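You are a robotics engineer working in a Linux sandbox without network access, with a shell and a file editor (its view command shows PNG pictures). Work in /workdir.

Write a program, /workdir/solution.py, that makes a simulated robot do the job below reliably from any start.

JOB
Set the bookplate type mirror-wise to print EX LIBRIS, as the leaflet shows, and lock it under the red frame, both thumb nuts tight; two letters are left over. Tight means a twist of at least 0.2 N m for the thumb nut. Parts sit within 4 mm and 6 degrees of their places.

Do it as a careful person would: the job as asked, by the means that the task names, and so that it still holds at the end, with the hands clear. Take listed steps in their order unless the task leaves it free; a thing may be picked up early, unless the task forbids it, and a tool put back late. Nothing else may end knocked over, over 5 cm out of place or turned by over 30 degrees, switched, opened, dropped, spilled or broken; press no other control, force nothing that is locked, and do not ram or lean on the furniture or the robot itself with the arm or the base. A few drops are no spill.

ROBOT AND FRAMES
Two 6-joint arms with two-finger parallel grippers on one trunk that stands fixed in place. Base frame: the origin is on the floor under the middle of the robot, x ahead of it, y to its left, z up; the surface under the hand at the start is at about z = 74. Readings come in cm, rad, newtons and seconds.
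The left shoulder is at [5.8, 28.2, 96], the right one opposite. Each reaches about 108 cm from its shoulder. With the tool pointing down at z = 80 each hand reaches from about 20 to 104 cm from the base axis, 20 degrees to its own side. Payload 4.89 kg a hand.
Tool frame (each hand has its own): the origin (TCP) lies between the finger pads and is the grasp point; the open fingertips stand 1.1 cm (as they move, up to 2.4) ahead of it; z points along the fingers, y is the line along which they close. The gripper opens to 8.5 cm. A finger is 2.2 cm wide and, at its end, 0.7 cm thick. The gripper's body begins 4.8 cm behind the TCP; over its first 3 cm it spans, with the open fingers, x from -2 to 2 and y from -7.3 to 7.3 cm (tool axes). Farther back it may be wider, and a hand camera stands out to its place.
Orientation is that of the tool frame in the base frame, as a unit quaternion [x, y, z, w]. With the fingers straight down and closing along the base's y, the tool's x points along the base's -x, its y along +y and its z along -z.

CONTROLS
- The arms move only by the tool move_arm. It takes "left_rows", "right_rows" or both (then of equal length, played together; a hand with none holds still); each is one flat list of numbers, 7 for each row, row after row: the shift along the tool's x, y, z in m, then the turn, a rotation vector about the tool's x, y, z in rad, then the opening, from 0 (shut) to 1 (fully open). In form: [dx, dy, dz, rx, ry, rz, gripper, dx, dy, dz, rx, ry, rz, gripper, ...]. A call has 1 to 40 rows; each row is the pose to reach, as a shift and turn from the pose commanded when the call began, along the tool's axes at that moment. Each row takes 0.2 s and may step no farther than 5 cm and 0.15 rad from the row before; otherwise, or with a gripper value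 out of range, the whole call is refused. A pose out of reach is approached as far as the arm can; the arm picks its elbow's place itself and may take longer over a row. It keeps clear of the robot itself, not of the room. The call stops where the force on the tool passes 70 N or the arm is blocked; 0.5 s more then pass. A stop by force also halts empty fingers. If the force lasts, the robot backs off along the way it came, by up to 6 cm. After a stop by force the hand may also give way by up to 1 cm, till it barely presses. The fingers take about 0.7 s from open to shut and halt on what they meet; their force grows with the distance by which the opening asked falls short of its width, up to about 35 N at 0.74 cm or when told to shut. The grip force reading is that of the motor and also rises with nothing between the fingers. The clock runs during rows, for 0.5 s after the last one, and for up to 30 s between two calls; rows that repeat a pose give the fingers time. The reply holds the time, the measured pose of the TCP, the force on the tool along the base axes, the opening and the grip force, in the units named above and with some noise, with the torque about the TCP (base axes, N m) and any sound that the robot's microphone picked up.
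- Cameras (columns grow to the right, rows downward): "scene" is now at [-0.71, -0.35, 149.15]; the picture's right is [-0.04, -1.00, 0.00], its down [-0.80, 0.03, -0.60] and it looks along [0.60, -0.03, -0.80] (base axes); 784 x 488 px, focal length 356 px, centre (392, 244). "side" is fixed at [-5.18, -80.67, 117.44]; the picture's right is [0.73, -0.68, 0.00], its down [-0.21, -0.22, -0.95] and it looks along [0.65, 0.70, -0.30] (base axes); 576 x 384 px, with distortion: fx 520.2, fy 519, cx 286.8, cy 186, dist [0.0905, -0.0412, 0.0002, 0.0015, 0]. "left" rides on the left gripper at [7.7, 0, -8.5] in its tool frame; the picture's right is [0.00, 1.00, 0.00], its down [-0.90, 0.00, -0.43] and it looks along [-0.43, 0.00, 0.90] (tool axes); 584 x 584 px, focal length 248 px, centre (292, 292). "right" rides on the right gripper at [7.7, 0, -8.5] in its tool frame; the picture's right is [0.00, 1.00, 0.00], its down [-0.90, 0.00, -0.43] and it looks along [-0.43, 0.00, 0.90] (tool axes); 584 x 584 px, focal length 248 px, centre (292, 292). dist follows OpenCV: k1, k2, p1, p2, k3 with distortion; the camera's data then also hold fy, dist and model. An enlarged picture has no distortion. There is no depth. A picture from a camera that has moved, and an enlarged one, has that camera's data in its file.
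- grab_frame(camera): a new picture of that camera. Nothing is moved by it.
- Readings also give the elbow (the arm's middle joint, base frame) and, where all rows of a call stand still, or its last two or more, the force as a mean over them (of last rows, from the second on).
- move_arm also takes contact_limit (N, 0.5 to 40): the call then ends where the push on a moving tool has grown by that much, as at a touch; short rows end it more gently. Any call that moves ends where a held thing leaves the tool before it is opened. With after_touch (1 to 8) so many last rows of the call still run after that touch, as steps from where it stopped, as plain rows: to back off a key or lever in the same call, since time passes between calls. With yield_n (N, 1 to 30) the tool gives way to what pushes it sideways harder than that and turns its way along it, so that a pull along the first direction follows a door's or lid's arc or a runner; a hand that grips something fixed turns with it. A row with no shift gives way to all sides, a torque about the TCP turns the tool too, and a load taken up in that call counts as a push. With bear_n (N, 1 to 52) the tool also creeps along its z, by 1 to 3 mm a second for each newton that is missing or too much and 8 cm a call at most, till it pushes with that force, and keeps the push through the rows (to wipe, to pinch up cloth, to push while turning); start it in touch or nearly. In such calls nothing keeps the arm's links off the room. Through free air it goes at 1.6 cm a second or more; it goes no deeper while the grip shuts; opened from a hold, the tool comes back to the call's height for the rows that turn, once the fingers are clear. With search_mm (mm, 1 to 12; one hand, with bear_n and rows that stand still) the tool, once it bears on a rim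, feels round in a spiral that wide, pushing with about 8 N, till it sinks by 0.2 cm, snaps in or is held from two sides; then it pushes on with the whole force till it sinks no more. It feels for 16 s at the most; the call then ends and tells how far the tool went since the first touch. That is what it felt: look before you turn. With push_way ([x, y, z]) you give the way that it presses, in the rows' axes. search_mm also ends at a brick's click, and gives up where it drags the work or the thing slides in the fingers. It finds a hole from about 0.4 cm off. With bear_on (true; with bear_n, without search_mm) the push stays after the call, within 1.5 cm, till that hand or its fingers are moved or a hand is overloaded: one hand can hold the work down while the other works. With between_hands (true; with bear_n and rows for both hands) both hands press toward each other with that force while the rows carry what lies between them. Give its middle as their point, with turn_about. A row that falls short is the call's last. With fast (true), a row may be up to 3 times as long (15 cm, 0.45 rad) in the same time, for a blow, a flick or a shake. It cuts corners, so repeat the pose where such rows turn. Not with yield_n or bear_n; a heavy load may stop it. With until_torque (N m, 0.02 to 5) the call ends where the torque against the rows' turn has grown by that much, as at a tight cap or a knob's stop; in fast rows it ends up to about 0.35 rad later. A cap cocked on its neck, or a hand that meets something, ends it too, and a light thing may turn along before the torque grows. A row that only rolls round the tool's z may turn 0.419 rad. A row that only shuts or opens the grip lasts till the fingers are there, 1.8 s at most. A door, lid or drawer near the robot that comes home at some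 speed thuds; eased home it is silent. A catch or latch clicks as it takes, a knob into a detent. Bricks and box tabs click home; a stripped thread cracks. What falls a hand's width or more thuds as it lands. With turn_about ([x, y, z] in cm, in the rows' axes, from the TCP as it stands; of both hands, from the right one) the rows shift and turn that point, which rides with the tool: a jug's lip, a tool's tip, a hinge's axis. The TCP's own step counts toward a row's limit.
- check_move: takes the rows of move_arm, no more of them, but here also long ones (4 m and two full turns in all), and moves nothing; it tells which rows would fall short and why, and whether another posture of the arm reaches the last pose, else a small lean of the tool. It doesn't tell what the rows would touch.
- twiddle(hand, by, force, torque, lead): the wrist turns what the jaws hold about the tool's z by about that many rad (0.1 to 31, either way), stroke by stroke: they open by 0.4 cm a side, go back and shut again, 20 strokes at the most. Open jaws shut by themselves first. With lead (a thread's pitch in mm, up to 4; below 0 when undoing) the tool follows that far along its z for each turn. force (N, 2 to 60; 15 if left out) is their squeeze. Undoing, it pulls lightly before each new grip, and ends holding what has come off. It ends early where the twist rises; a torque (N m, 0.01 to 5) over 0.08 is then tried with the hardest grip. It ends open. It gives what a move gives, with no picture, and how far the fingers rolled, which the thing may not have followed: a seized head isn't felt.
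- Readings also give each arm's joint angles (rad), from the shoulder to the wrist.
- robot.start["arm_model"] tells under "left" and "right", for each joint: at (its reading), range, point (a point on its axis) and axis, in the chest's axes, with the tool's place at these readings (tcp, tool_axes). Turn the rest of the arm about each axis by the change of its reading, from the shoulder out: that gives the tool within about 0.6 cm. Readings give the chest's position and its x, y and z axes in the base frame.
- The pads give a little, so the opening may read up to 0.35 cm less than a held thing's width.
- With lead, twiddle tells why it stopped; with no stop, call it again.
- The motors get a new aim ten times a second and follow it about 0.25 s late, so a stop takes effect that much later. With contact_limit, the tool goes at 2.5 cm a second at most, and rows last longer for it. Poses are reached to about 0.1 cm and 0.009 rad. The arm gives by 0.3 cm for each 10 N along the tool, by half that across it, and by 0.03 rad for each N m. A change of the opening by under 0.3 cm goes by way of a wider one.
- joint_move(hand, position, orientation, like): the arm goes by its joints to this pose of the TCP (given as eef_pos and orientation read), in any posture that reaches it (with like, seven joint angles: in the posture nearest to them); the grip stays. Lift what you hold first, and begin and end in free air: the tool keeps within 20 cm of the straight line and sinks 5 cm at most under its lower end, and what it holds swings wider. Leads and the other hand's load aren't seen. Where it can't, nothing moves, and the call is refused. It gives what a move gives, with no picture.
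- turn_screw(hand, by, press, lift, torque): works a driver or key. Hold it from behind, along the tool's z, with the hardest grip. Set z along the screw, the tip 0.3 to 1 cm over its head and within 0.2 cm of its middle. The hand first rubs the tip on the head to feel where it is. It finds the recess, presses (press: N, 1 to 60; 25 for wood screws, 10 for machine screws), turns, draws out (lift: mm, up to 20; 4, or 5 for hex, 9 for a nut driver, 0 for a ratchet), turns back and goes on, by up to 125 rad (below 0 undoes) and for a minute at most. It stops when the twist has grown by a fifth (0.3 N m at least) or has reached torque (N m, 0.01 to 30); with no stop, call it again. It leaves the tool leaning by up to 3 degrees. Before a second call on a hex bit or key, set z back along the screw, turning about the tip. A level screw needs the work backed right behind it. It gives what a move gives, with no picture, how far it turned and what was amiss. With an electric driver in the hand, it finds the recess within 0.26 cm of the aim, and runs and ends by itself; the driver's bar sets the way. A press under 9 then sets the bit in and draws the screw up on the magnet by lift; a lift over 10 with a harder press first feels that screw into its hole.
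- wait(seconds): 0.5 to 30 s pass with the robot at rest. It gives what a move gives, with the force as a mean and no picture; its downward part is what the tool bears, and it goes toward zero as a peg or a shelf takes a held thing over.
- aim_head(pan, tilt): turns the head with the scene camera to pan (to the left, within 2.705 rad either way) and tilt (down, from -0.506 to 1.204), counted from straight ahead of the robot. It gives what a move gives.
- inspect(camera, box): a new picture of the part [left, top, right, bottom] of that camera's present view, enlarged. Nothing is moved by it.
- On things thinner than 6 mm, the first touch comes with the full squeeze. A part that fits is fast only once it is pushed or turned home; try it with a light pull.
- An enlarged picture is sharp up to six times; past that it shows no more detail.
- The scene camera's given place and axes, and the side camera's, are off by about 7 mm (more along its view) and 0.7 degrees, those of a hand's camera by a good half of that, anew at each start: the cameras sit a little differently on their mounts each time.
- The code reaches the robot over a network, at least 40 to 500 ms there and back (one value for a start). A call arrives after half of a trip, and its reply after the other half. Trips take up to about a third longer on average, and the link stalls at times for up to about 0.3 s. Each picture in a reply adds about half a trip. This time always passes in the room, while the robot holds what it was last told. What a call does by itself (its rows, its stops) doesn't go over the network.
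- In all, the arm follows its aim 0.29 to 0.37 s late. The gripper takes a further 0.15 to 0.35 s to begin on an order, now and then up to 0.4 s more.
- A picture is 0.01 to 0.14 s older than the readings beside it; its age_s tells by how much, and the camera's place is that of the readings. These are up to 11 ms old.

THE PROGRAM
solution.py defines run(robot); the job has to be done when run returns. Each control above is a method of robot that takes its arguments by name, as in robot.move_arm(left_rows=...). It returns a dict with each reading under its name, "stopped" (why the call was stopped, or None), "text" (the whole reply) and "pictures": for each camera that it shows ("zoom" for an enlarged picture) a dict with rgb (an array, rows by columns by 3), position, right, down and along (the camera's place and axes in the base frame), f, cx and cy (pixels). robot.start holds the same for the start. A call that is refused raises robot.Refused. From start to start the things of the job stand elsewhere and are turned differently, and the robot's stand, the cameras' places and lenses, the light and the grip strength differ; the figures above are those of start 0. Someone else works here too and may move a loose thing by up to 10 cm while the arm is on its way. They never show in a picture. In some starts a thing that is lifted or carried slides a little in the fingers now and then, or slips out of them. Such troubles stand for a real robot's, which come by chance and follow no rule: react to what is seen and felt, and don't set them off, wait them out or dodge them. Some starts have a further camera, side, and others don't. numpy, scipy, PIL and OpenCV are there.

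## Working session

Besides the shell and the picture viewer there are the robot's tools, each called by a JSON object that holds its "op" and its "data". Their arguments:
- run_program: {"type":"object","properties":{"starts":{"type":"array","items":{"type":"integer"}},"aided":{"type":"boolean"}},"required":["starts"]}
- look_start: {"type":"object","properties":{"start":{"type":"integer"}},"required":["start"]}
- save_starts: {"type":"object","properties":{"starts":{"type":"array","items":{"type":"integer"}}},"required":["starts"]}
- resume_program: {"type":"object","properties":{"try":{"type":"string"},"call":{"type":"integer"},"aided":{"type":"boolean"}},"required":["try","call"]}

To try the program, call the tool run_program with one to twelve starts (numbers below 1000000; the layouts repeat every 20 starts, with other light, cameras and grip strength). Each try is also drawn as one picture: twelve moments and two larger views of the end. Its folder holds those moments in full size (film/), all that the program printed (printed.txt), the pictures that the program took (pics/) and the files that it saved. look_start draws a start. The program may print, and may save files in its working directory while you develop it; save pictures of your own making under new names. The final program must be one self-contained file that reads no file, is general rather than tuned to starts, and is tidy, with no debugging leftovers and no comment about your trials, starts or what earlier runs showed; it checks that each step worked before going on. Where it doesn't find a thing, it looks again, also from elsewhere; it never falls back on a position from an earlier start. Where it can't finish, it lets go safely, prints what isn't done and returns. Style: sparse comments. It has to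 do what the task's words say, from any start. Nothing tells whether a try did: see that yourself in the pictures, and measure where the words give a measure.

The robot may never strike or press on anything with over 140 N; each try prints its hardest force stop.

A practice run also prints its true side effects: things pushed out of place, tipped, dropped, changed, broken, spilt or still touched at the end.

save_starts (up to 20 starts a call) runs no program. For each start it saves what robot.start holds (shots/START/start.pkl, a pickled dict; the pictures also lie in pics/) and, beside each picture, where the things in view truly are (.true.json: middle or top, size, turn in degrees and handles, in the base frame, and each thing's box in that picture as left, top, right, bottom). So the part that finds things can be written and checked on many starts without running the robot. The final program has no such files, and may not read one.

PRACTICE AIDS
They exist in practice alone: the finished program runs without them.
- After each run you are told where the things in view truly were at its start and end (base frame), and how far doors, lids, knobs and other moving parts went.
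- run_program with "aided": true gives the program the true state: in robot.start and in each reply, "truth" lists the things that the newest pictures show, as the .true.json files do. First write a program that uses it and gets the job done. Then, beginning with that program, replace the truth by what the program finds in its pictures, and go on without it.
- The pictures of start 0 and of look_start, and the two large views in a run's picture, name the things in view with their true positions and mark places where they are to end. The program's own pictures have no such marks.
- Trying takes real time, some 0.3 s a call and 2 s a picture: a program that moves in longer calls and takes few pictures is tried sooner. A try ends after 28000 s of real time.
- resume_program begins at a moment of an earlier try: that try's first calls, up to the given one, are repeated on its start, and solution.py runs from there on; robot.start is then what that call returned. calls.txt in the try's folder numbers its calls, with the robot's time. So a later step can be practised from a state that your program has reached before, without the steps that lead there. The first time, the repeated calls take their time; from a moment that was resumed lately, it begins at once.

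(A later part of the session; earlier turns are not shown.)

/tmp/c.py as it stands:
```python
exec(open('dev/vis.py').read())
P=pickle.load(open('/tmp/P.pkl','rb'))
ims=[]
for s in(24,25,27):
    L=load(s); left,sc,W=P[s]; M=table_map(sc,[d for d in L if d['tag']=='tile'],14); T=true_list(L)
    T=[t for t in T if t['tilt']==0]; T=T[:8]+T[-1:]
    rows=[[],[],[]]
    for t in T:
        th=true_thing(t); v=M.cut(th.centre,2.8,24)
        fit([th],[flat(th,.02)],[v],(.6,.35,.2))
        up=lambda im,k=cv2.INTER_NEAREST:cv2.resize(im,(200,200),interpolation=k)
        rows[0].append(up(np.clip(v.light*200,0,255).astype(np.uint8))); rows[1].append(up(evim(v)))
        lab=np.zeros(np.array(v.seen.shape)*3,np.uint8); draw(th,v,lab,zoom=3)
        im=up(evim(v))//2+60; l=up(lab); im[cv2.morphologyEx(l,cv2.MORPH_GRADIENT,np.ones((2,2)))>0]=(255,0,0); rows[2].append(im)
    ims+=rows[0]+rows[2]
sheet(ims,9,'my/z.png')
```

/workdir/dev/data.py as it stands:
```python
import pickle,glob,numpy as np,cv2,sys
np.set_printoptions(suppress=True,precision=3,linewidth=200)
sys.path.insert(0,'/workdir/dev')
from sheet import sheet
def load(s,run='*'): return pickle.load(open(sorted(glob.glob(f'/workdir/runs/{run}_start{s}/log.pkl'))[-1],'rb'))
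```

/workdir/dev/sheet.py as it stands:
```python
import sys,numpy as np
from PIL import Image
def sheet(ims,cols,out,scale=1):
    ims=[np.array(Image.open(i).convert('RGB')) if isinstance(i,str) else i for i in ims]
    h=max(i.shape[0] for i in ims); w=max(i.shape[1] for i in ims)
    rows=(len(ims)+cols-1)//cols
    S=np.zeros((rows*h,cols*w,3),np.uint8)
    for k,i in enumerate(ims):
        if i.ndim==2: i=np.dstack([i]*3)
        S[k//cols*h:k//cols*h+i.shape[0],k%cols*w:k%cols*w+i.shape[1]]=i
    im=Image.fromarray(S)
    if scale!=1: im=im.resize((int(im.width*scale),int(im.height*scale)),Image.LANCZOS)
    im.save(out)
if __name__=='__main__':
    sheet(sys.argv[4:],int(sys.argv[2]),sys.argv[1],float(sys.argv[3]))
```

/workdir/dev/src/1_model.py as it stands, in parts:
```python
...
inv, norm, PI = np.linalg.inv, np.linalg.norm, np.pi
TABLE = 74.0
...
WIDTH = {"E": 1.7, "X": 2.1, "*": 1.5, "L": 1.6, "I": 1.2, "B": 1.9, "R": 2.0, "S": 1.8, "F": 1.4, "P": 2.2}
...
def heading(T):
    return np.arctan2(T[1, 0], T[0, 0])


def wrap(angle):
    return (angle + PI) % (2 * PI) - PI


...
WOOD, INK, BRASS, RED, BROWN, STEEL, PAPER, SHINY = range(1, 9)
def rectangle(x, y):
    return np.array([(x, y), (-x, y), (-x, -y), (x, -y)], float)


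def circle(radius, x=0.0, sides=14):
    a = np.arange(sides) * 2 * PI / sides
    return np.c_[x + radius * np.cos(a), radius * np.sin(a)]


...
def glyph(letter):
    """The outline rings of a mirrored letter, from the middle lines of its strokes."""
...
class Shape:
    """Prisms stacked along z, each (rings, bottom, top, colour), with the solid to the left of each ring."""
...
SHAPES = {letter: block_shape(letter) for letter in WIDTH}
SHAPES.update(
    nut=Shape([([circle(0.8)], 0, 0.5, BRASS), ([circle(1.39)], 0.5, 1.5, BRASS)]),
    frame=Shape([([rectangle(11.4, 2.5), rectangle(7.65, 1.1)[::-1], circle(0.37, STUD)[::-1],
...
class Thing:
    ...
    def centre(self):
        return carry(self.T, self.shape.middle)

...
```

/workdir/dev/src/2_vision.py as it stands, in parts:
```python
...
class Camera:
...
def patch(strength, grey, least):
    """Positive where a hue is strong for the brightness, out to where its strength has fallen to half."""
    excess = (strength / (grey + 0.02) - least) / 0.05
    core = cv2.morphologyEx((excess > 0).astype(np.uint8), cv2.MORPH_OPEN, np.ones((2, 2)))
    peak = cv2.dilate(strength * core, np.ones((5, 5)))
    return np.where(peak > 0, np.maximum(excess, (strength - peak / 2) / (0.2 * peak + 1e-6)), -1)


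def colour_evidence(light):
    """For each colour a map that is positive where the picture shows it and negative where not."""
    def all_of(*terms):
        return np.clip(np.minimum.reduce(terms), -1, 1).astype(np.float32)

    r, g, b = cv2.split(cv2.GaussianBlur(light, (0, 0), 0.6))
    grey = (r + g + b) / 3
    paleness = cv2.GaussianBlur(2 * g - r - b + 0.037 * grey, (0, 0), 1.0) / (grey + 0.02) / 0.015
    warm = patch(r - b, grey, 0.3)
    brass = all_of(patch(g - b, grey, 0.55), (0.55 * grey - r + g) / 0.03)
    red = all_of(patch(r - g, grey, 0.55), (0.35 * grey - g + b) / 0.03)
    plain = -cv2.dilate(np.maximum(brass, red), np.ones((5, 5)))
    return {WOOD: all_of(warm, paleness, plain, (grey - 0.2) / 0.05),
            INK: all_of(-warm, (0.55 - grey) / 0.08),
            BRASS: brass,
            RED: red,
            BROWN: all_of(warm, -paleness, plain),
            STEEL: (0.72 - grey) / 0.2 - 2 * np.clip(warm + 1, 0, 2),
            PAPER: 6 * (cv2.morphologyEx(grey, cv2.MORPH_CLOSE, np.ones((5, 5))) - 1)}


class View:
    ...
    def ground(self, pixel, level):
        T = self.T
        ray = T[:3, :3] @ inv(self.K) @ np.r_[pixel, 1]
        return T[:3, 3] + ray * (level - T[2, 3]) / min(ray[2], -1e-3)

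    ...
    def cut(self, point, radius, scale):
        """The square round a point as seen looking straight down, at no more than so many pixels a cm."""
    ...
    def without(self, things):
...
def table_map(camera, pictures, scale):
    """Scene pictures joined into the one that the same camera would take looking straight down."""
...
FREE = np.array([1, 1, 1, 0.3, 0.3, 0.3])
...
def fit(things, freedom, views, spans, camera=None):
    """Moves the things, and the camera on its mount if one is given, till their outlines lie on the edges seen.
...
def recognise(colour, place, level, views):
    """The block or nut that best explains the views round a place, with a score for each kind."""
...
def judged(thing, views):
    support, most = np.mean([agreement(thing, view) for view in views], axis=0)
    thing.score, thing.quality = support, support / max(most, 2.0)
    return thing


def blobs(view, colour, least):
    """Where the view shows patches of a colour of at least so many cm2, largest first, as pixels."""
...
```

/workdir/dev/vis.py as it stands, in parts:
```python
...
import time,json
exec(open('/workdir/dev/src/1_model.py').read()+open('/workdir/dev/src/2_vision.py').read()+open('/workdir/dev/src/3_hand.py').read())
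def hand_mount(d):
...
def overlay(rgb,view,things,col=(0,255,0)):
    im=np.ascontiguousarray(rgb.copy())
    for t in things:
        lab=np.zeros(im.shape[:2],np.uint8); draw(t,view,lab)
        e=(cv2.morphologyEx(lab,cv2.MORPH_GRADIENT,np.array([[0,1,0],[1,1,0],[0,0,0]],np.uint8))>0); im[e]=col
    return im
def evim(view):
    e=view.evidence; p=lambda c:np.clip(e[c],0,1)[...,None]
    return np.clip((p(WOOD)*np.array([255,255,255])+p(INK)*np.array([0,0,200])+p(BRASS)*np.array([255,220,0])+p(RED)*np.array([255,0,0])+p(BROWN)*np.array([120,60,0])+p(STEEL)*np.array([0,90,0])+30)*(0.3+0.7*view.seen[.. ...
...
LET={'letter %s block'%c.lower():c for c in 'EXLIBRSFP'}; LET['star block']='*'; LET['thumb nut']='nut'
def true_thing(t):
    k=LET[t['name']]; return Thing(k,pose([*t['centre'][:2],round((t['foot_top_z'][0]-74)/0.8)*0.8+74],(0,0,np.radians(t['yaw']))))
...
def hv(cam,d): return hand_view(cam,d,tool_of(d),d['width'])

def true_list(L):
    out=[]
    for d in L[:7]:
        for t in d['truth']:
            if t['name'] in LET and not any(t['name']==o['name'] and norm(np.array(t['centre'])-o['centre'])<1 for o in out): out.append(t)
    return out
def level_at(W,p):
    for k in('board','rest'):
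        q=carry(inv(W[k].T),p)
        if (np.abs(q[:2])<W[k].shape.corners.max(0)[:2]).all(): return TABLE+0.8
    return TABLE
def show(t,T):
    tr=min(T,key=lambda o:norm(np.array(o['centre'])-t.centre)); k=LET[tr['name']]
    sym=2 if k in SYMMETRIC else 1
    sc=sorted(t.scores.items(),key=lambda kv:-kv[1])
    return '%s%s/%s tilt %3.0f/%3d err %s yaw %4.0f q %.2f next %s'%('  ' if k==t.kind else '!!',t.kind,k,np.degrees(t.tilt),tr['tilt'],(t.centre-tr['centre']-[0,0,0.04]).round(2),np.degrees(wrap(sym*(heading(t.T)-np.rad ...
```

View /workdir/my/z.png

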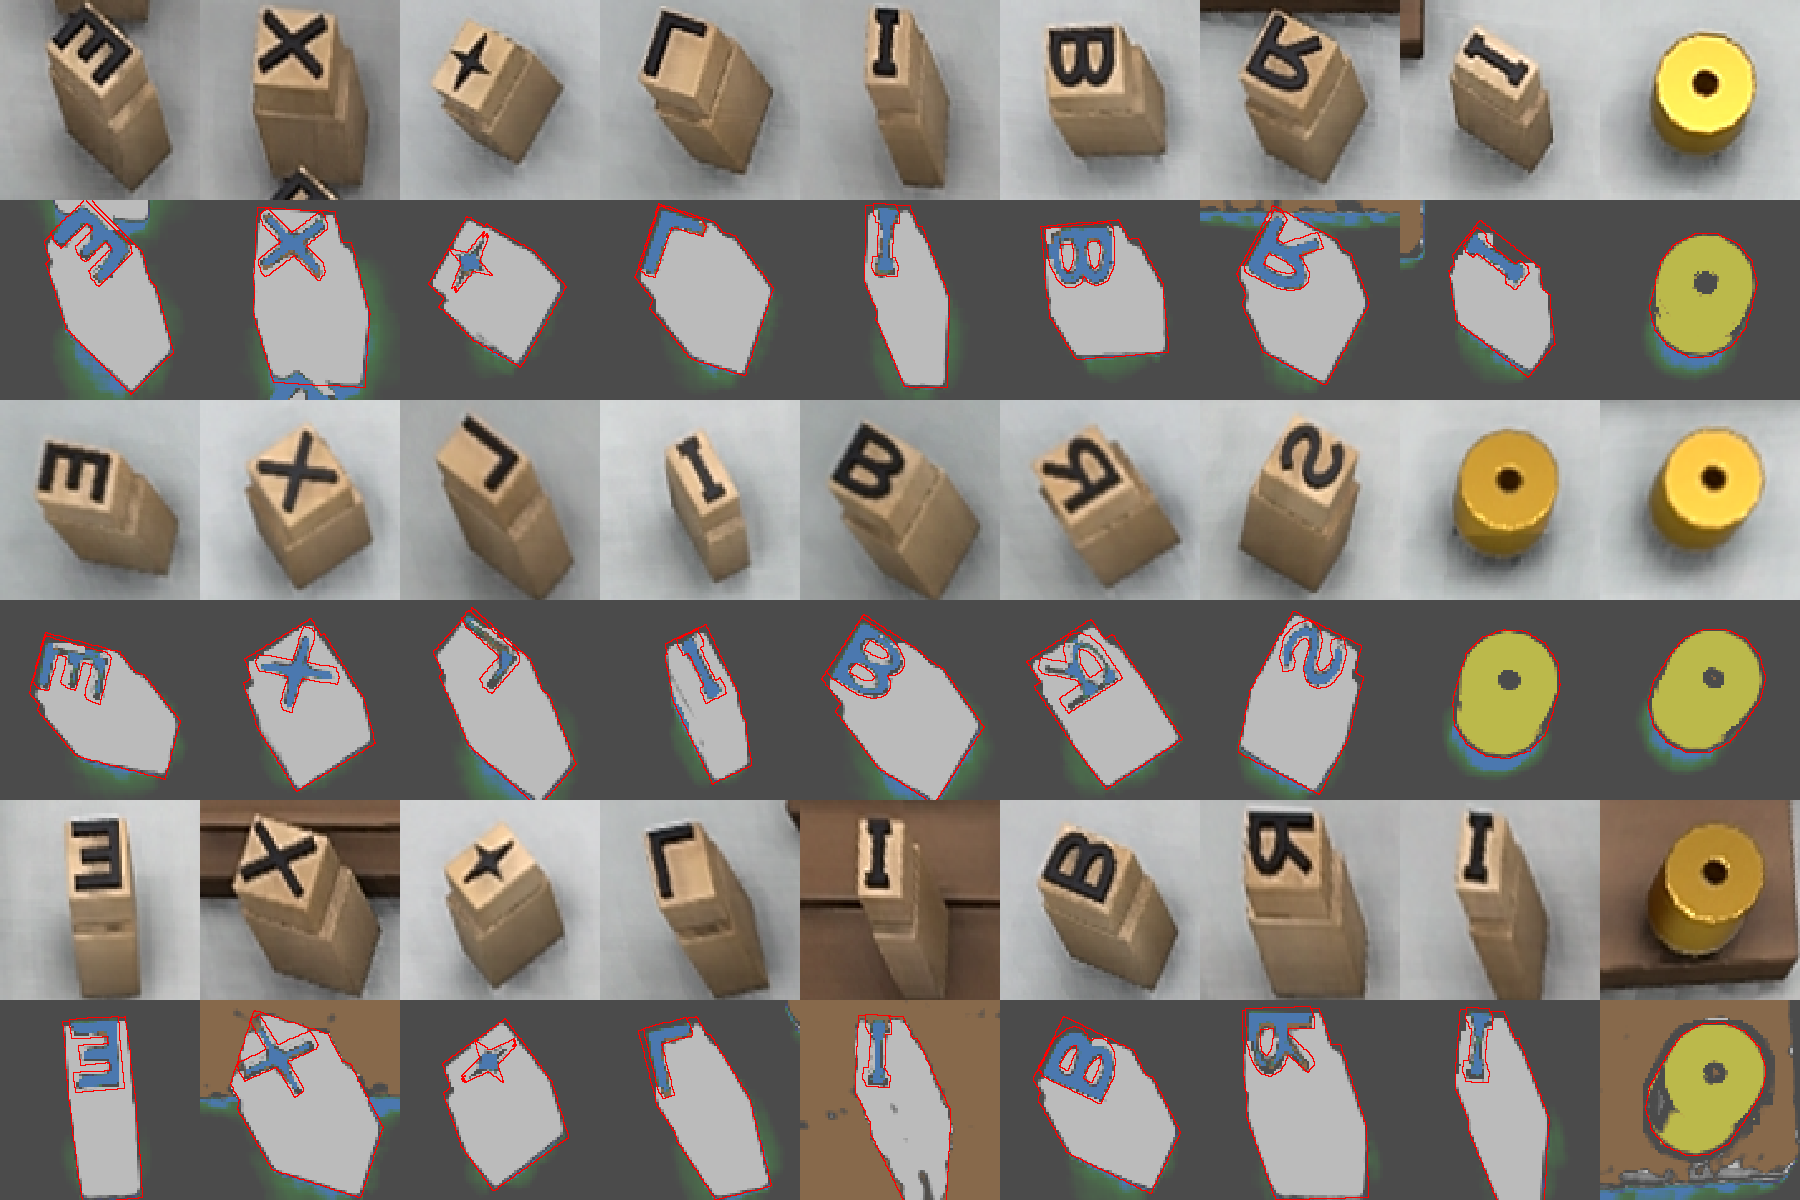

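```bash
cd /workdir; python - <<'E'
p='dev/src/2_vision.py'; s=open(p).read()
s=s.replace('''    brass = all_of(patch(g - b, grey, 0.55), (0.55 * grey - r + g) / 0.03)
''','''    stroke = (0.62 - grey / (cv2.morphologyEx(grey, cv2.MORPH_CLOSE, np.ones((9, 9))) + 1e-3)) / 0.1
    ink = np.maximum.reduce([stroke, (0.2 - grey) / 0.04, np.minimum(-warm, (0.45 - grey) / 0.08)])
    brass = all_of(patch(g - b, grey, 0.55), (0.7 * grey - r + g) / 0.03)
''')
s=s.replace('''    return {WOOD: all_of(warm, paleness, plain, (grey - 0.2) / 0.05),
            INK: all_of(-warm, (0.55 - grey) / 0.08),
            BRASS: brass,''','''    return {WOOD: all_of(warm, paleness, plain, -ink),
            INK: all_of(ink),
            BRASS: all_of(brass, -ink),''')
open(p,'w').write(s)
p='dev/src/1_model.py'; s=open(p).read()
s=s.replace('''    nut=Shape([([circle(0.8)], 0, 0.5, BRASS), ([circle(1.39)], 0.5, 1.5, BRASS)]),''','''    nut=Shape([([circle(0.8)], 0, 0.5, BRASS), ([circle(1.39)], 0.5, 1.5, BRASS),
               ([circle(0.33)], -0.01, 0, INK), ([circle(0.33)], 1.5, 1.51, INK)], spacing=0.15),''')
open(p,'w').write(s)
E
cat > /tmp/a.py <<'E'
exec(open('dev/vis.py').read())
P=pickle.load(open('/tmp/P.pkl','rb'))
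for s in(24,25,27,32,37,38):
    L=load(s); left,sc,W=P[s]; M=table_map(sc,[d for d in L if d['tag']=='tile'],14); T=true_list(L); t0=time.time()
    M=M.without([W['frame'],W['leaflet']]); good=[]; other=[]
    for col in(WOOD,BRASS):
        for px in blobs(M,col,2):
            p=M.ground(px,TABLE+1.5); lev=level_at(W,M.ground(px,TABLE+2.2)); p=M.ground(px,lev+1.4)
            t=recognise(col,p,lev,[M]); tr=min(T,key=lambda o:norm(np.array(o['centre'])-t.centre))
            if norm(np.array(tr['centre'])-t.centre)>2.5: other.append('%s%d(%d,%d)%.2f'%(t.kind,np.degrees(t.tilt),*t.centre[:2],t.quality))
            elif LET[tr['name']]==t.kind and abs(np.degrees(t.tilt)-tr['tilt'])<8: good.append('%s%.2f'%(t.kind,t.quality))
            else: print(show(t,T))
    print(s,round(time.time()-t0),' '.join(good),'|',' '.join(other))
E
python /tmp/a.py 2>&1 | cut -c1-250; python /tmp/c.py
```

```text
24 28 X0.86 R0.84 L0.85 E0.81 B0.82 I0.86 *0.82 S0.78 I0.72 nut0.79 nut0.52 | I100(90,50)-0.12 I86(91,43)0.89 I102(91,54)0.58 P0(65,26)0.85 F0(58,24)0.89 nut0(99,51)0.28
25 28 B0.83 S0.82 L0.84 R0.78 X0.76 E0.81 I0.92 *0.94 I0.72 nut0.85 nut0.81 | I179(89,54)0.44 I89(91,44)0.85 I173(90,44)0.88 P0(64,26)0.85 F0(57,24)0.83 nut90(98,52)-0.18
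27 27 X0.85 R0.86 I0.84 B0.79 I0.84 *0.82 S0.83 L0.82 E0.82 nut0.83 nut0.84 | B0(34,3)0.27 F0(33,21)0.61 P89(33,29)0.68 P0(79,31)0.82 F0(73,29)0.84
!!L/S tilt  90/ 90 err [-0.17 -0.04 -0.04] yaw    1 q 0.93 next [('E', -0.03)]
!!P/B tilt   9/ 20 err [ 0.21  0.08 -0.41] yaw  -18 q 0.68 next [('R', -0.22)]
32 30 R0.83 X0.84 *0.85 I0.80 E0.82 L0.85 I0.86 nut0.86 nut0.84 | B156(29,-31)0.86 I180(29,-20)0.81 I179(99,47)-0.20 P0(74,26)0.81 F0(67,24)0.84 F89(29,23)0.69
!!I/X tilt  99/ 20 err [ 0.63  0.11 -0.81] yaw  -36 q 0.81 next [('F', -0.2)]
37 28 R0.83 B0.91 S0.81 L0.84 I0.86 *0.84 E0.80 I0.85 nut0.87 nut0.87 | E84(91,44)0.82 I179(89,54)0.49 E83(92,44)0.83 P0(64,27)0.87 F0(57,25)0.89 nut89(99,52)0.18
38 22 *0.87 X0.85 R0.85 S0.90 I0.79 I0.82 L0.82 E0.83 B0.81 nut0.87 nut0.86 | I89(96,57)-0.33 P0(70,36)0.82 F0(63,34)0.88
```

```bash
cd /workdir; cat > /tmp/c.py <<'E'
exec(open('dev/vis.py').read())
P=pickle.load(open('/tmp/P.pkl','rb'))
ims=[]
for s in(24,27,32):
    L=load(s); left,sc,W=P[s]; M=table_map(sc,[d for d in L if d['tag']=='tile'],14)
    ims+=[np.clip(M.light*180,0,255).astype(np.uint8),evim(M.without([W['leaflet']]))]
sheet(ims,2,'my/z.png',0.5)
E
python /tmp/c.py; ls shots | tr '\n' ' '; ls shots/0 shots/0/pics; python - <<'E'
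import json,glob
import numpy as np
for s in range(20):
    T={}
    for f in sorted(glob.glob(f'/workdir/shots/{s}/**/*.true.json',recursive=True)):
        j=json.load(open(f))
        for t in (j if isinstance(j,list) else j.get('things',[])):
            T[(t['name'],tuple(np.round(t['centre'],0)))]=t
    if s==0: print(set(k[0] for k in T)); 
    bl=[t for t in T.values() if 'block' in t['name'] or 'nut' in t['name']]
    lf=[t for t in T.values() if 'leaflet' in t['name']]
    far=max(bl,key=lambda t:t['centre'][0]+0.4*abs(t['centre'][1]))
    print(s,len(bl),'leaf',lf[0]['centre'][:2] if lf else None,'far',far['centre'][:2],'minx',min(t['centre'][0] for t in bl),[(t['name'].replace('letter ','')[:2],t['tilt'],t['centre'][2]) for t in bl if t['tilt']])
E
```

```text
0 1 10 11 12 13 14 15 16 17 18 19 2 3 4 5 6 7 8 9 shots/0:
pics
start.pkl

shots/0/pics:
000_left.json
000_left.png
000_left.true.json
000_right.json
000_right.png
000_right.true.json
000_scene.json
000_scene.png
000_scene.true.json
000_side.json
000_side.png
000_side.true.json
{'letter f block', 'thumb nut', 'letter i block', 'type board', 'type bed', 'letter l block', 'letter e block', 'letter s block', 'letter x block', 'letter p block', 'letter r block', 'letter b block', 'star block', 'locking frame'}
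0 13 leaf None far [72.0, 22.9] minx 46.9 [('i ', 90, 74.6)]
1 13 leaf None far [86.4, 41.7] minx 50.4 [('l ', 90, 74.8), ('r ', 90, 75.0)]
2 13 leaf None far [84.5, -35.2] minx 46.0 []
3 13 leaf None far [80.1, 31.8] minx 48.2 [('l ', 90, 74.8), ('r ', 90, 75.0)]
4 13 leaf None far [73.6, 29.5] minx 36.4 [('th', 90, 75.3)]
5 13 leaf None far [74.8, 31.1] minx 47.3 [('st', 90, 75.3), ('i ', 90, 74.6)]
6 13 leaf None far [77.3, 31.4] minx 53.3 [('x ', 90, 75.0)]
7 12 leaf None far [89.7, 30.1] minx 59.9 []
8 12 leaf None far [78.8, 48.6] minx 53.8 [('i ', 22, 75.8)]
9 13 leaf None far [82.5, 34.6] minx 47.9 []
10 13 leaf None far [82.4, 27.1] minx 42.2 []
11 13 leaf None far [71.1, 48.4] minx 41.0 [('l ', 18, 75.8)]
12 13 leaf None far [84.6, -39.7] minx 54.3 [('x ', 90, 75.0), ('b ', 20, 75.8), ('s ', 90, 75.3)]
13 13 leaf None far [80.3, 38.5] minx 48.7 [('b ', 90, 75.3)]
14 13 leaf None far [76.7, 38.2] minx 43.7 [('st', 90, 74.7)]
15 13 leaf None far [63.5, 50.1] minx 41.3 []
16 13 leaf None far [78.0, 38.9] minx 43.0 []
17 13 leaf None far [79.5, 21.0] minx 38.6 [('x ', 20, 75.8), ('b ', 10, 76.5)]
18 12 leaf None far [73.9, 53.3] minx 45.5 [('i ', 90, 74.6), ('s ', 90, 75.3)]
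19 13 leaf None far [89.3, 38.0] minx 52.8 []
```

View /workdir/my/z.png

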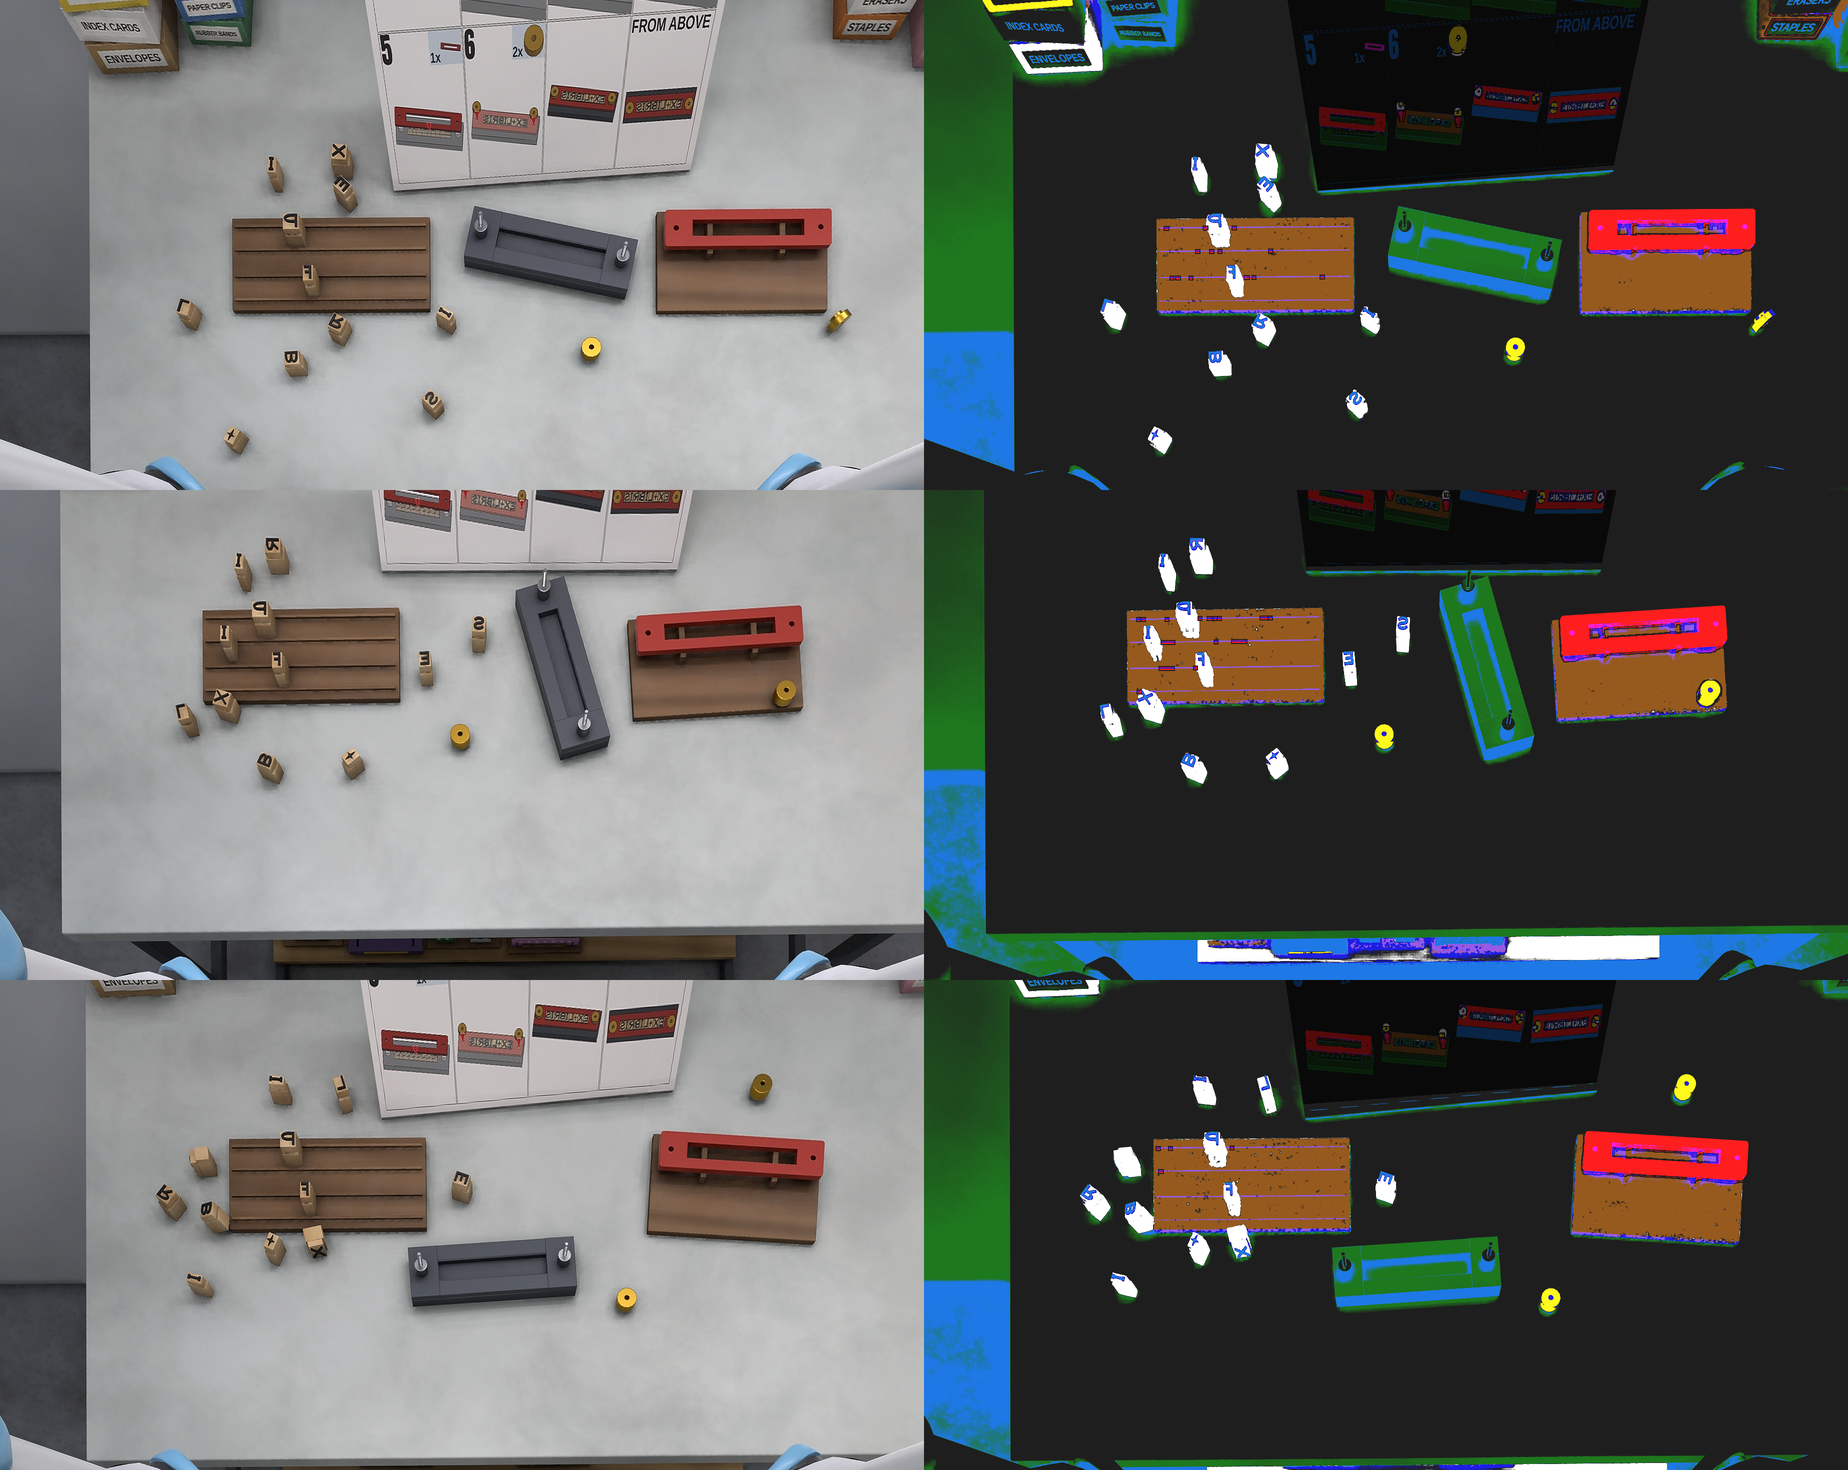

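```bash
cd /workdir; cat > /tmp/h.py <<'E'
exec(open('dev/vis.py').read())
P=pickle.load(open('/tmp/P.pkl','rb')); ims=[]; rng=np.random.default_rng(0)
for s in [int(a) for a in sys.argv[1:]]:
    L=load(s); left,sc,W=P[s]; t0=time.time(); good=[]; errs=[]
    z=[d for d in L if d['tag'] in('look','near') and d['cam']=='left']; T=true_list(L)
    for i,d in enumerate(z):
        tr=d['thing']; ds=[d] if d['tag']=='look' else [d,z[i-1]]
        if not any(t['name']==tr['name'] and norm(np.array(t['centre'])-tr['centre'])<.3 for t in d['truth']): continue
        others=[true_thing(t) for t in T if t is not tr and norm(np.array(t['centre'])-tr['centre'])>1 and t['tilt']==0]
        vs=[hv(left,x).without(others) for x in ds]; p=np.array(tr['centre'])+rng.uniform(-.5,.5,3); lev=level_at(W,p); p[2]=lev+1.4
        t=recognise(WOOD,p,lev,vs); e=t.centre-tr['centre']
        ok=LET[tr['name']]==t.kind and abs(np.degrees(t.tilt)-tr['tilt'])<4 and np.abs(e).max()<.25
        if ok and not tr['tilt']: good.append('%s%.2f'%(t.kind,t.quality)); errs.append([*e,np.degrees(wrap(2*(heading(t.T)-np.radians(tr['yaw'])))/2)])
        else:
            print(len(ds),show(t,[tr])); ims.append(cv2.resize(overlay(d['rgb'],vs[0],[t]),(300,300),interpolation=cv2.INTER_AREA))
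    print(s,round(time.time()-t0),' '.join(good),np.mean(errs,0).round(2),np.std(errs,0).round(2))
sheet(ims,6,'my/z%s.png'%sys.argv[1])
E
export OMP_NUM_THREADS=1 OPENBLAS_NUM_THREADS=1; python /tmp/h.py 24 25 27 >/tmp/o1 2>&1 & python /tmp/h.py 32 37 38 > /tmp/o2 2>&1; wait; cat /tmp/o1 /tmp/o2 | cut -c1-220; python dev/sheet.py my/z.png 1 1 my/z24.png my/z32.png
```

```text
24 22 I0.87 S0.83 S0.82 R0.85 R0.82 B0.83 B0.83 *0.89 L0.83 L0.81 I0.91 E0.92 E0.85 X0.94 X0.85 [ 0.05 -0.04 -0.04 -0.75] [0.07 0.07 0.12 0.38]
1   I/I tilt  92/ 90 err [ 0.25  0.06 -0.31] yaw   69 q 0.96 next [('F', -0.62)]
2   I/I tilt  90/ 90 err [ 0.06  0.01 -0.07] yaw  -33 q 0.88 next [('F', -0.3)]
1   X/X tilt   1/  0 err [ 0.22 -0.04 -0.3 ] yaw    0 q 0.90 next [('R', -3.05)]
1   R/R tilt   1/  0 err [ 0.31 -0.09 -0.32] yaw    0 q 0.89 next [('P', -1.71)]
1 !!L/* tilt  86/ 90 err [ 0.08 -0.08 -0.18] yaw   -2 q 0.93 next [('E', -0.1)]
2   */* tilt  90/ 90 err [ 0.03 -0.05 -0.06] yaw    0 q 0.93 next [('L', -0.13)]
25 24 I0.88 X0.87 R0.86 E0.86 E0.83 B0.89 L0.88 S0.90 [ 0.1  -0.02 -0.07  0.29] [0.06 0.06 0.11 0.56]
1   S/S tilt   0/  0 err [ 0.22  0.24 -0.31] yaw    1 q 0.91 next [('B', -1.74)]
1   I/I tilt   1/  0 err [ 0.24 -0.12 -0.3 ] yaw   -0 q 0.91 next [('*', -2.1)]
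27 18 E0.82 *0.84 B0.91 X0.93 L0.89 L0.80 I0.82 I0.76 R0.90 [ 0.11  0.07 -0.07  0.47] [0.09 0.05 0.12 0.56]
1   X/X tilt  90/ 90 err [ 0.01 -0.02  0.  ] yaw  -84 q 0.86 next [('R', -0.33)]
2   X/X tilt  90/ 90 err [-0.05  0.    0.03] yaw  -53 q 0.87 next [('R', -0.28)]
1 !!P/B tilt   8/ 20 err [ 0.13  0.07 -0.33] yaw  -11 q 0.65 next [('E', -0.36)]
2   B/B tilt  20/ 20 err [ 0.03  0.02 -0.09] yaw    0 q 0.88 next [('S', -1.13)]
1 !!E/S tilt  90/ 90 err [-0.01  0.05 -0.04] yaw   -0 q 0.91 next [('S', -0.17)]
2 !!E/S tilt  90/ 90 err [ 0.01  0.05 -0.06] yaw    0 q 0.93 next [('S', -0.0)]
32 20 E0.88 *0.90 I0.93 I0.88 R0.86 R0.82 I0.89 L0.92 [ 0.08  0.02 -0.09 -0.08] [0.08 0.1  0.09 0.53]
1   B/B tilt  10/ 10 err [ 0.17  0.06 -0.24] yaw    1 q 0.92 next [('R', -0.97)]
2   B/B tilt  10/ 10 err [ 0.02  0.01 -0.03] yaw    0 q 0.92 next [('R', -1.28)]
1   X/X tilt  19/ 20 err [ 0.44  0.1  -0.53] yaw   -1 q 0.95 next [('R', -1.79)]
2   X/X tilt  19/ 20 err [ 0.12  0.01 -0.12] yaw   -0 q 0.91 next [('R', -2.05)]
37 26 S0.93 E0.89 E0.83 I0.93 I0.87 I0.85 I0.88 R0.88 R0.84 L0.89 *0.95 [ 0.1   0.01 -0.06 -0.19] [0.09 0.05 0.12 0.52]
1   B/B tilt   2/  0 err [ 0.28 -0.18 -0.23] yaw   -1 q 0.88 next [('S', -1.16)]
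1   I/I tilt  90/ 90 err [ 0.02 -0.04 -0.04] yaw   75 q 0.90 next [('F', -0.68)]
2   I/I tilt  90/ 90 err [-0.03 -0.02 -0.01] yaw   87 q 0.89 next [('F', -0.23)]
1   L/L tilt   2/  0 err [ 0.27 -0.05 -0.27] yaw   -0 q 0.85 next [('E', -2.09)]
1   S/S tilt  90/ 90 err [ 0.08 -0.07 -0.04] yaw   -1 q 0.93 next [('E', -0.06)]
2   S/S tilt  90/ 90 err [ 0.01 -0.05  0.04] yaw   -1 q 0.90 next [('E', -0.03)]
38 22 E0.88 E0.82 R0.82 *0.88 X0.90 X0.87 I0.90 [ 0.16 -0.06 -0.1  -0.04] [0.09 0.07 0.13 0.92]
```

View /workdir/my/z.png

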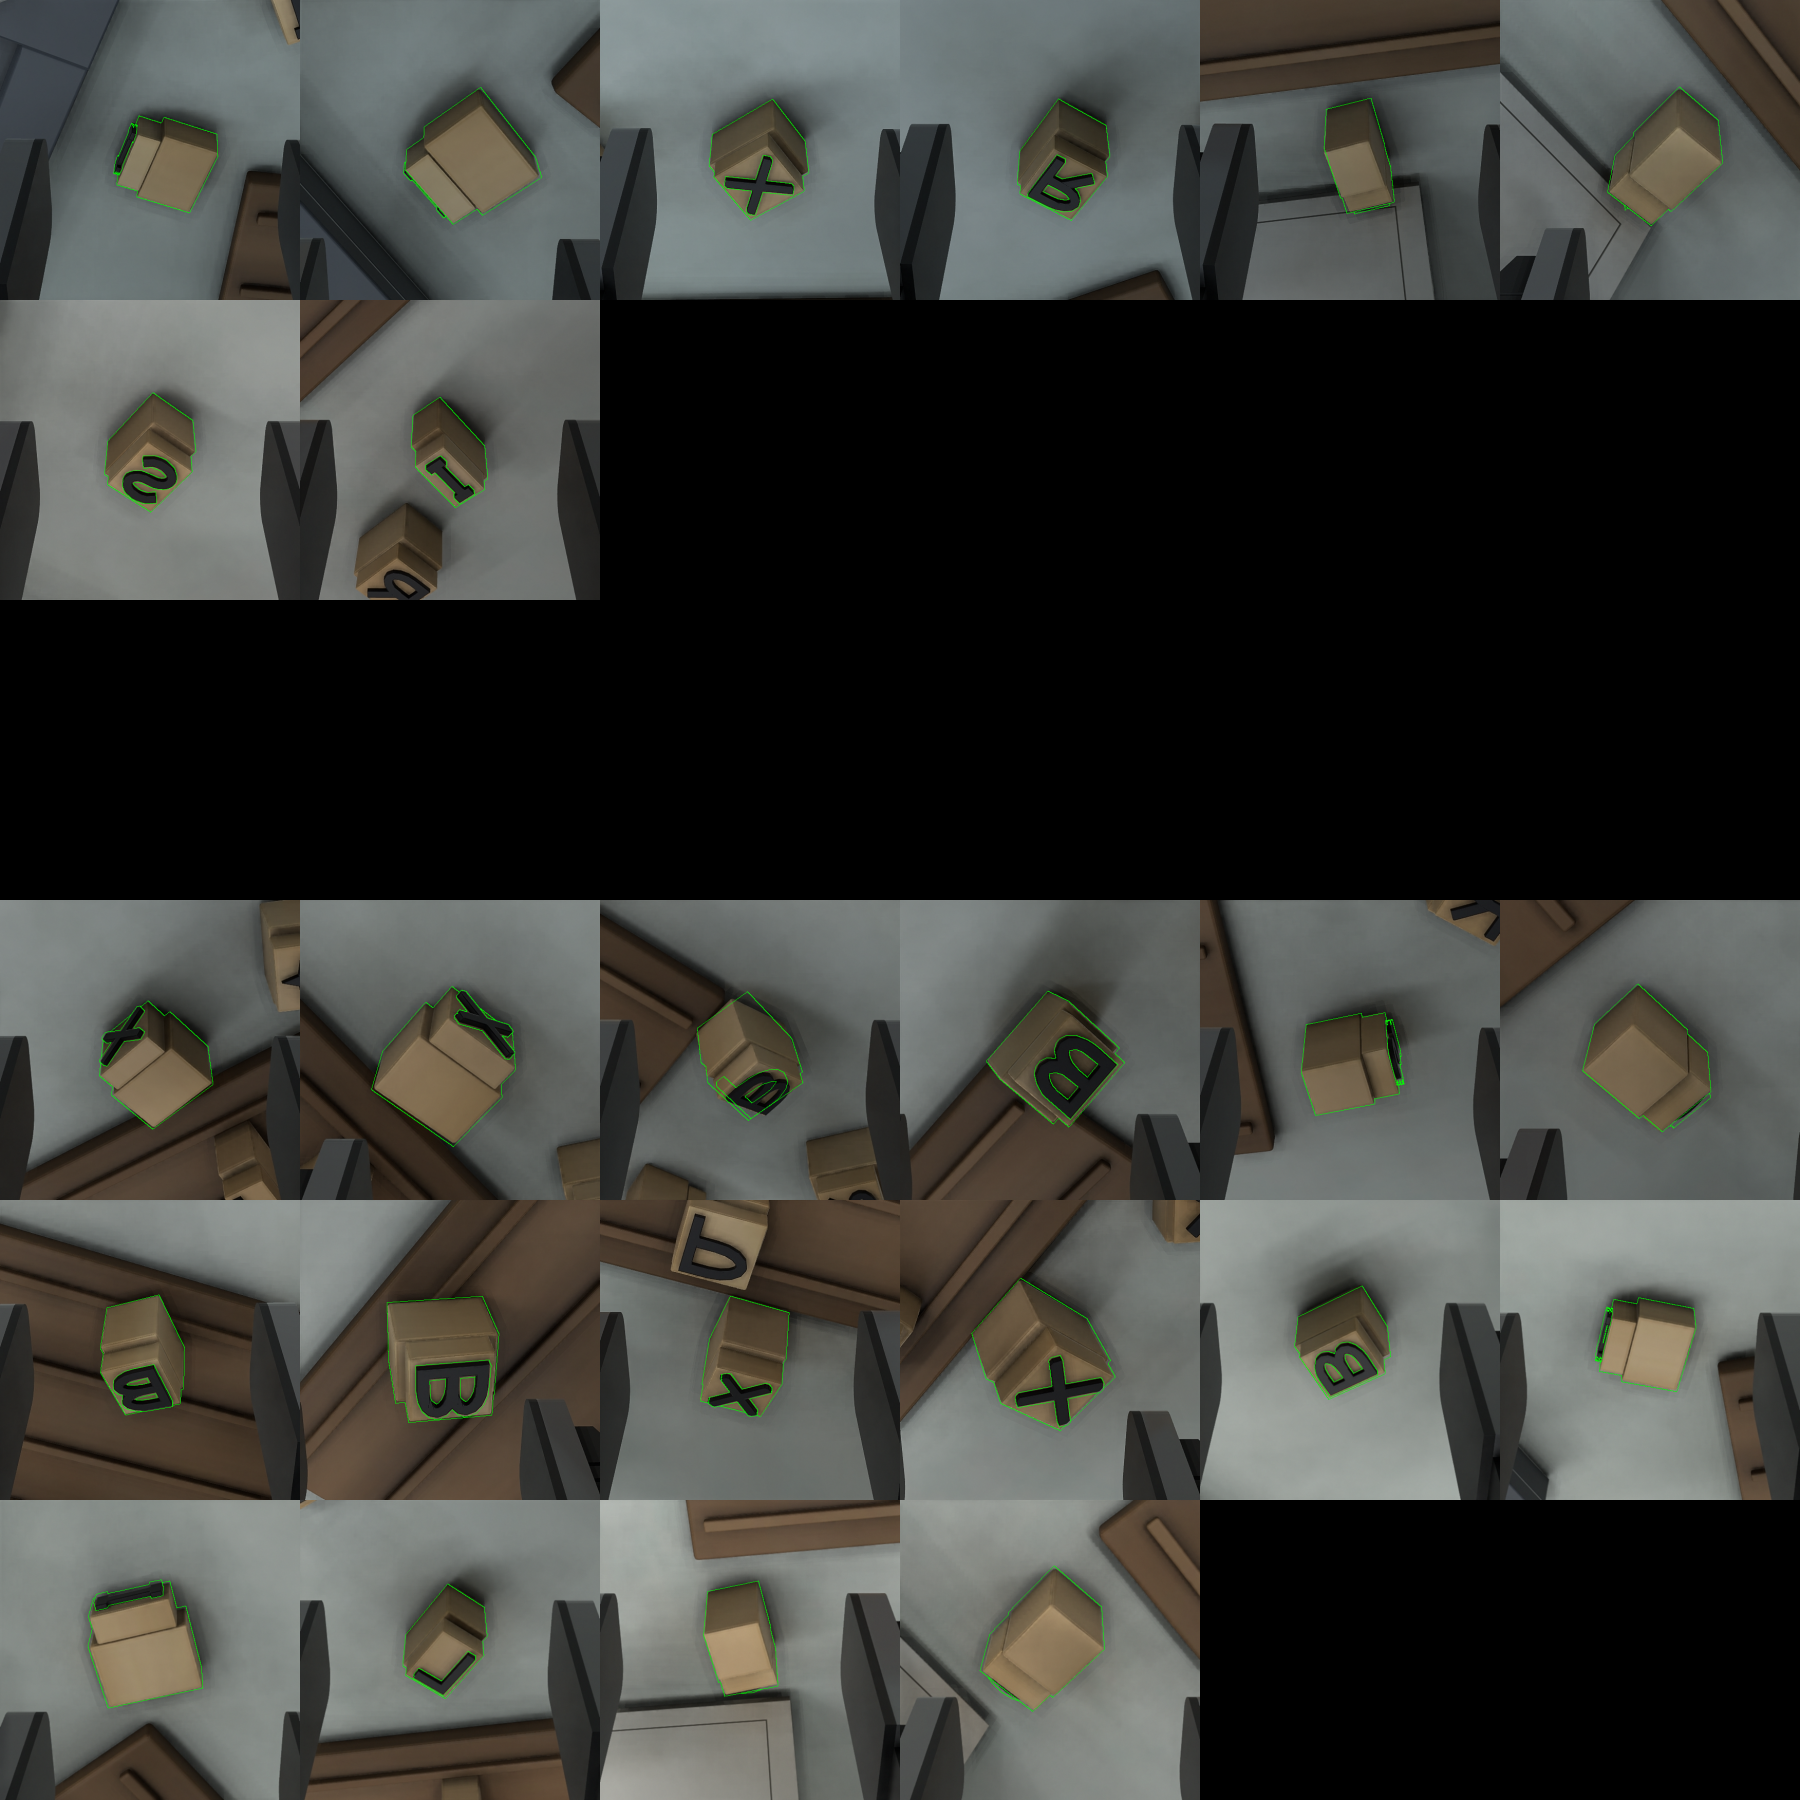

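```bash
cd /workdir; export OMP_NUM_THREADS=1 OPENBLAS_NUM_THREADS=1; grep -l '"dist"' shots/*/pics/*.json | sed 's/.*_//' | sort | uniq -c; cat > /tmp/e.py <<'E'
exec(open('dev/vis.py').read())
P=pickle.load(open('/tmp/P.pkl','rb')); D=[]
for s in (24,25,27,32,37,38):
    L=load(s); left,sc,W=P[s]
    for d in L:
        if d['tag'] in('look','near') and d['cam']=='left' and not d['thing']['tilt'] and any(t['name']==d['thing']['name'] and norm(np.array(t['centre'])-d['thing']['centre'])<.3 for t in d['truth']):
            th=true_thing(d['thing']); D.append((th,hv(left,d).cut(th.centre,4,36)))
for e,eb,et in((0,0,0),(.02,.02,.0),(.03,.03,0),(.03,.03,.02),(.04,.03,.0)):
    for l in WIDTH:
        w=WIDTH[l]/2
        SHAPES[l]=Shape([([rectangle(w-e,1.3-e)],eb,1.9-et,WOOD),([rectangle(w-e,1.05-e)],1.9-et,2.7-et,WOOD),(glyph(l),2.7-et,2.9,INK)])
    R=[]
    for th,v in D:
        t=Thing(th.kind,th.T); fit([t],[FREE],[v],(.4,.3,.2,.15,.1)); judged(t,[v])
        ray=th.centre-v.T[:3,3]; dist=norm(ray); ray/=dist
        R.append([(t.centre-th.centre)@ray/dist*100,np.degrees(t.tilt),t.quality,*((t.centre-th.centre)-ray*((t.centre-th.centre)@ray))])
    R=np.array(R); print(e,eb,et,np.median(R,0).round(3),R.std(0).round(3))
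E
python /tmp/e.py
```

```text
     20 side.json
0 0 0 [ 2.001  0.536  0.921  0.015 -0.003  0.01 ] [0.519 0.365 0.026 0.033 0.043 0.021]
0.02 0.02 0.0 [ 0.393  0.543  0.913  0.011 -0.006  0.007] [0.53  0.448 0.026 0.032 0.042 0.02 ]
0.03 0.03 0 [-0.418  0.595  0.909  0.009 -0.005  0.006] [0.541 0.496 0.026 0.032 0.042 0.02 ]
0.03 0.03 0.02 [-0.566  0.615  0.899  0.014 -0.004  0.01 ] [0.562 0.492 0.027 0.032 0.042 0.02 ]
0.04 0.03 0.0 [-1.152  0.77   0.901  0.008 -0.004  0.006] [0.556 0.587 0.027 0.032 0.041 0.02 ]
```

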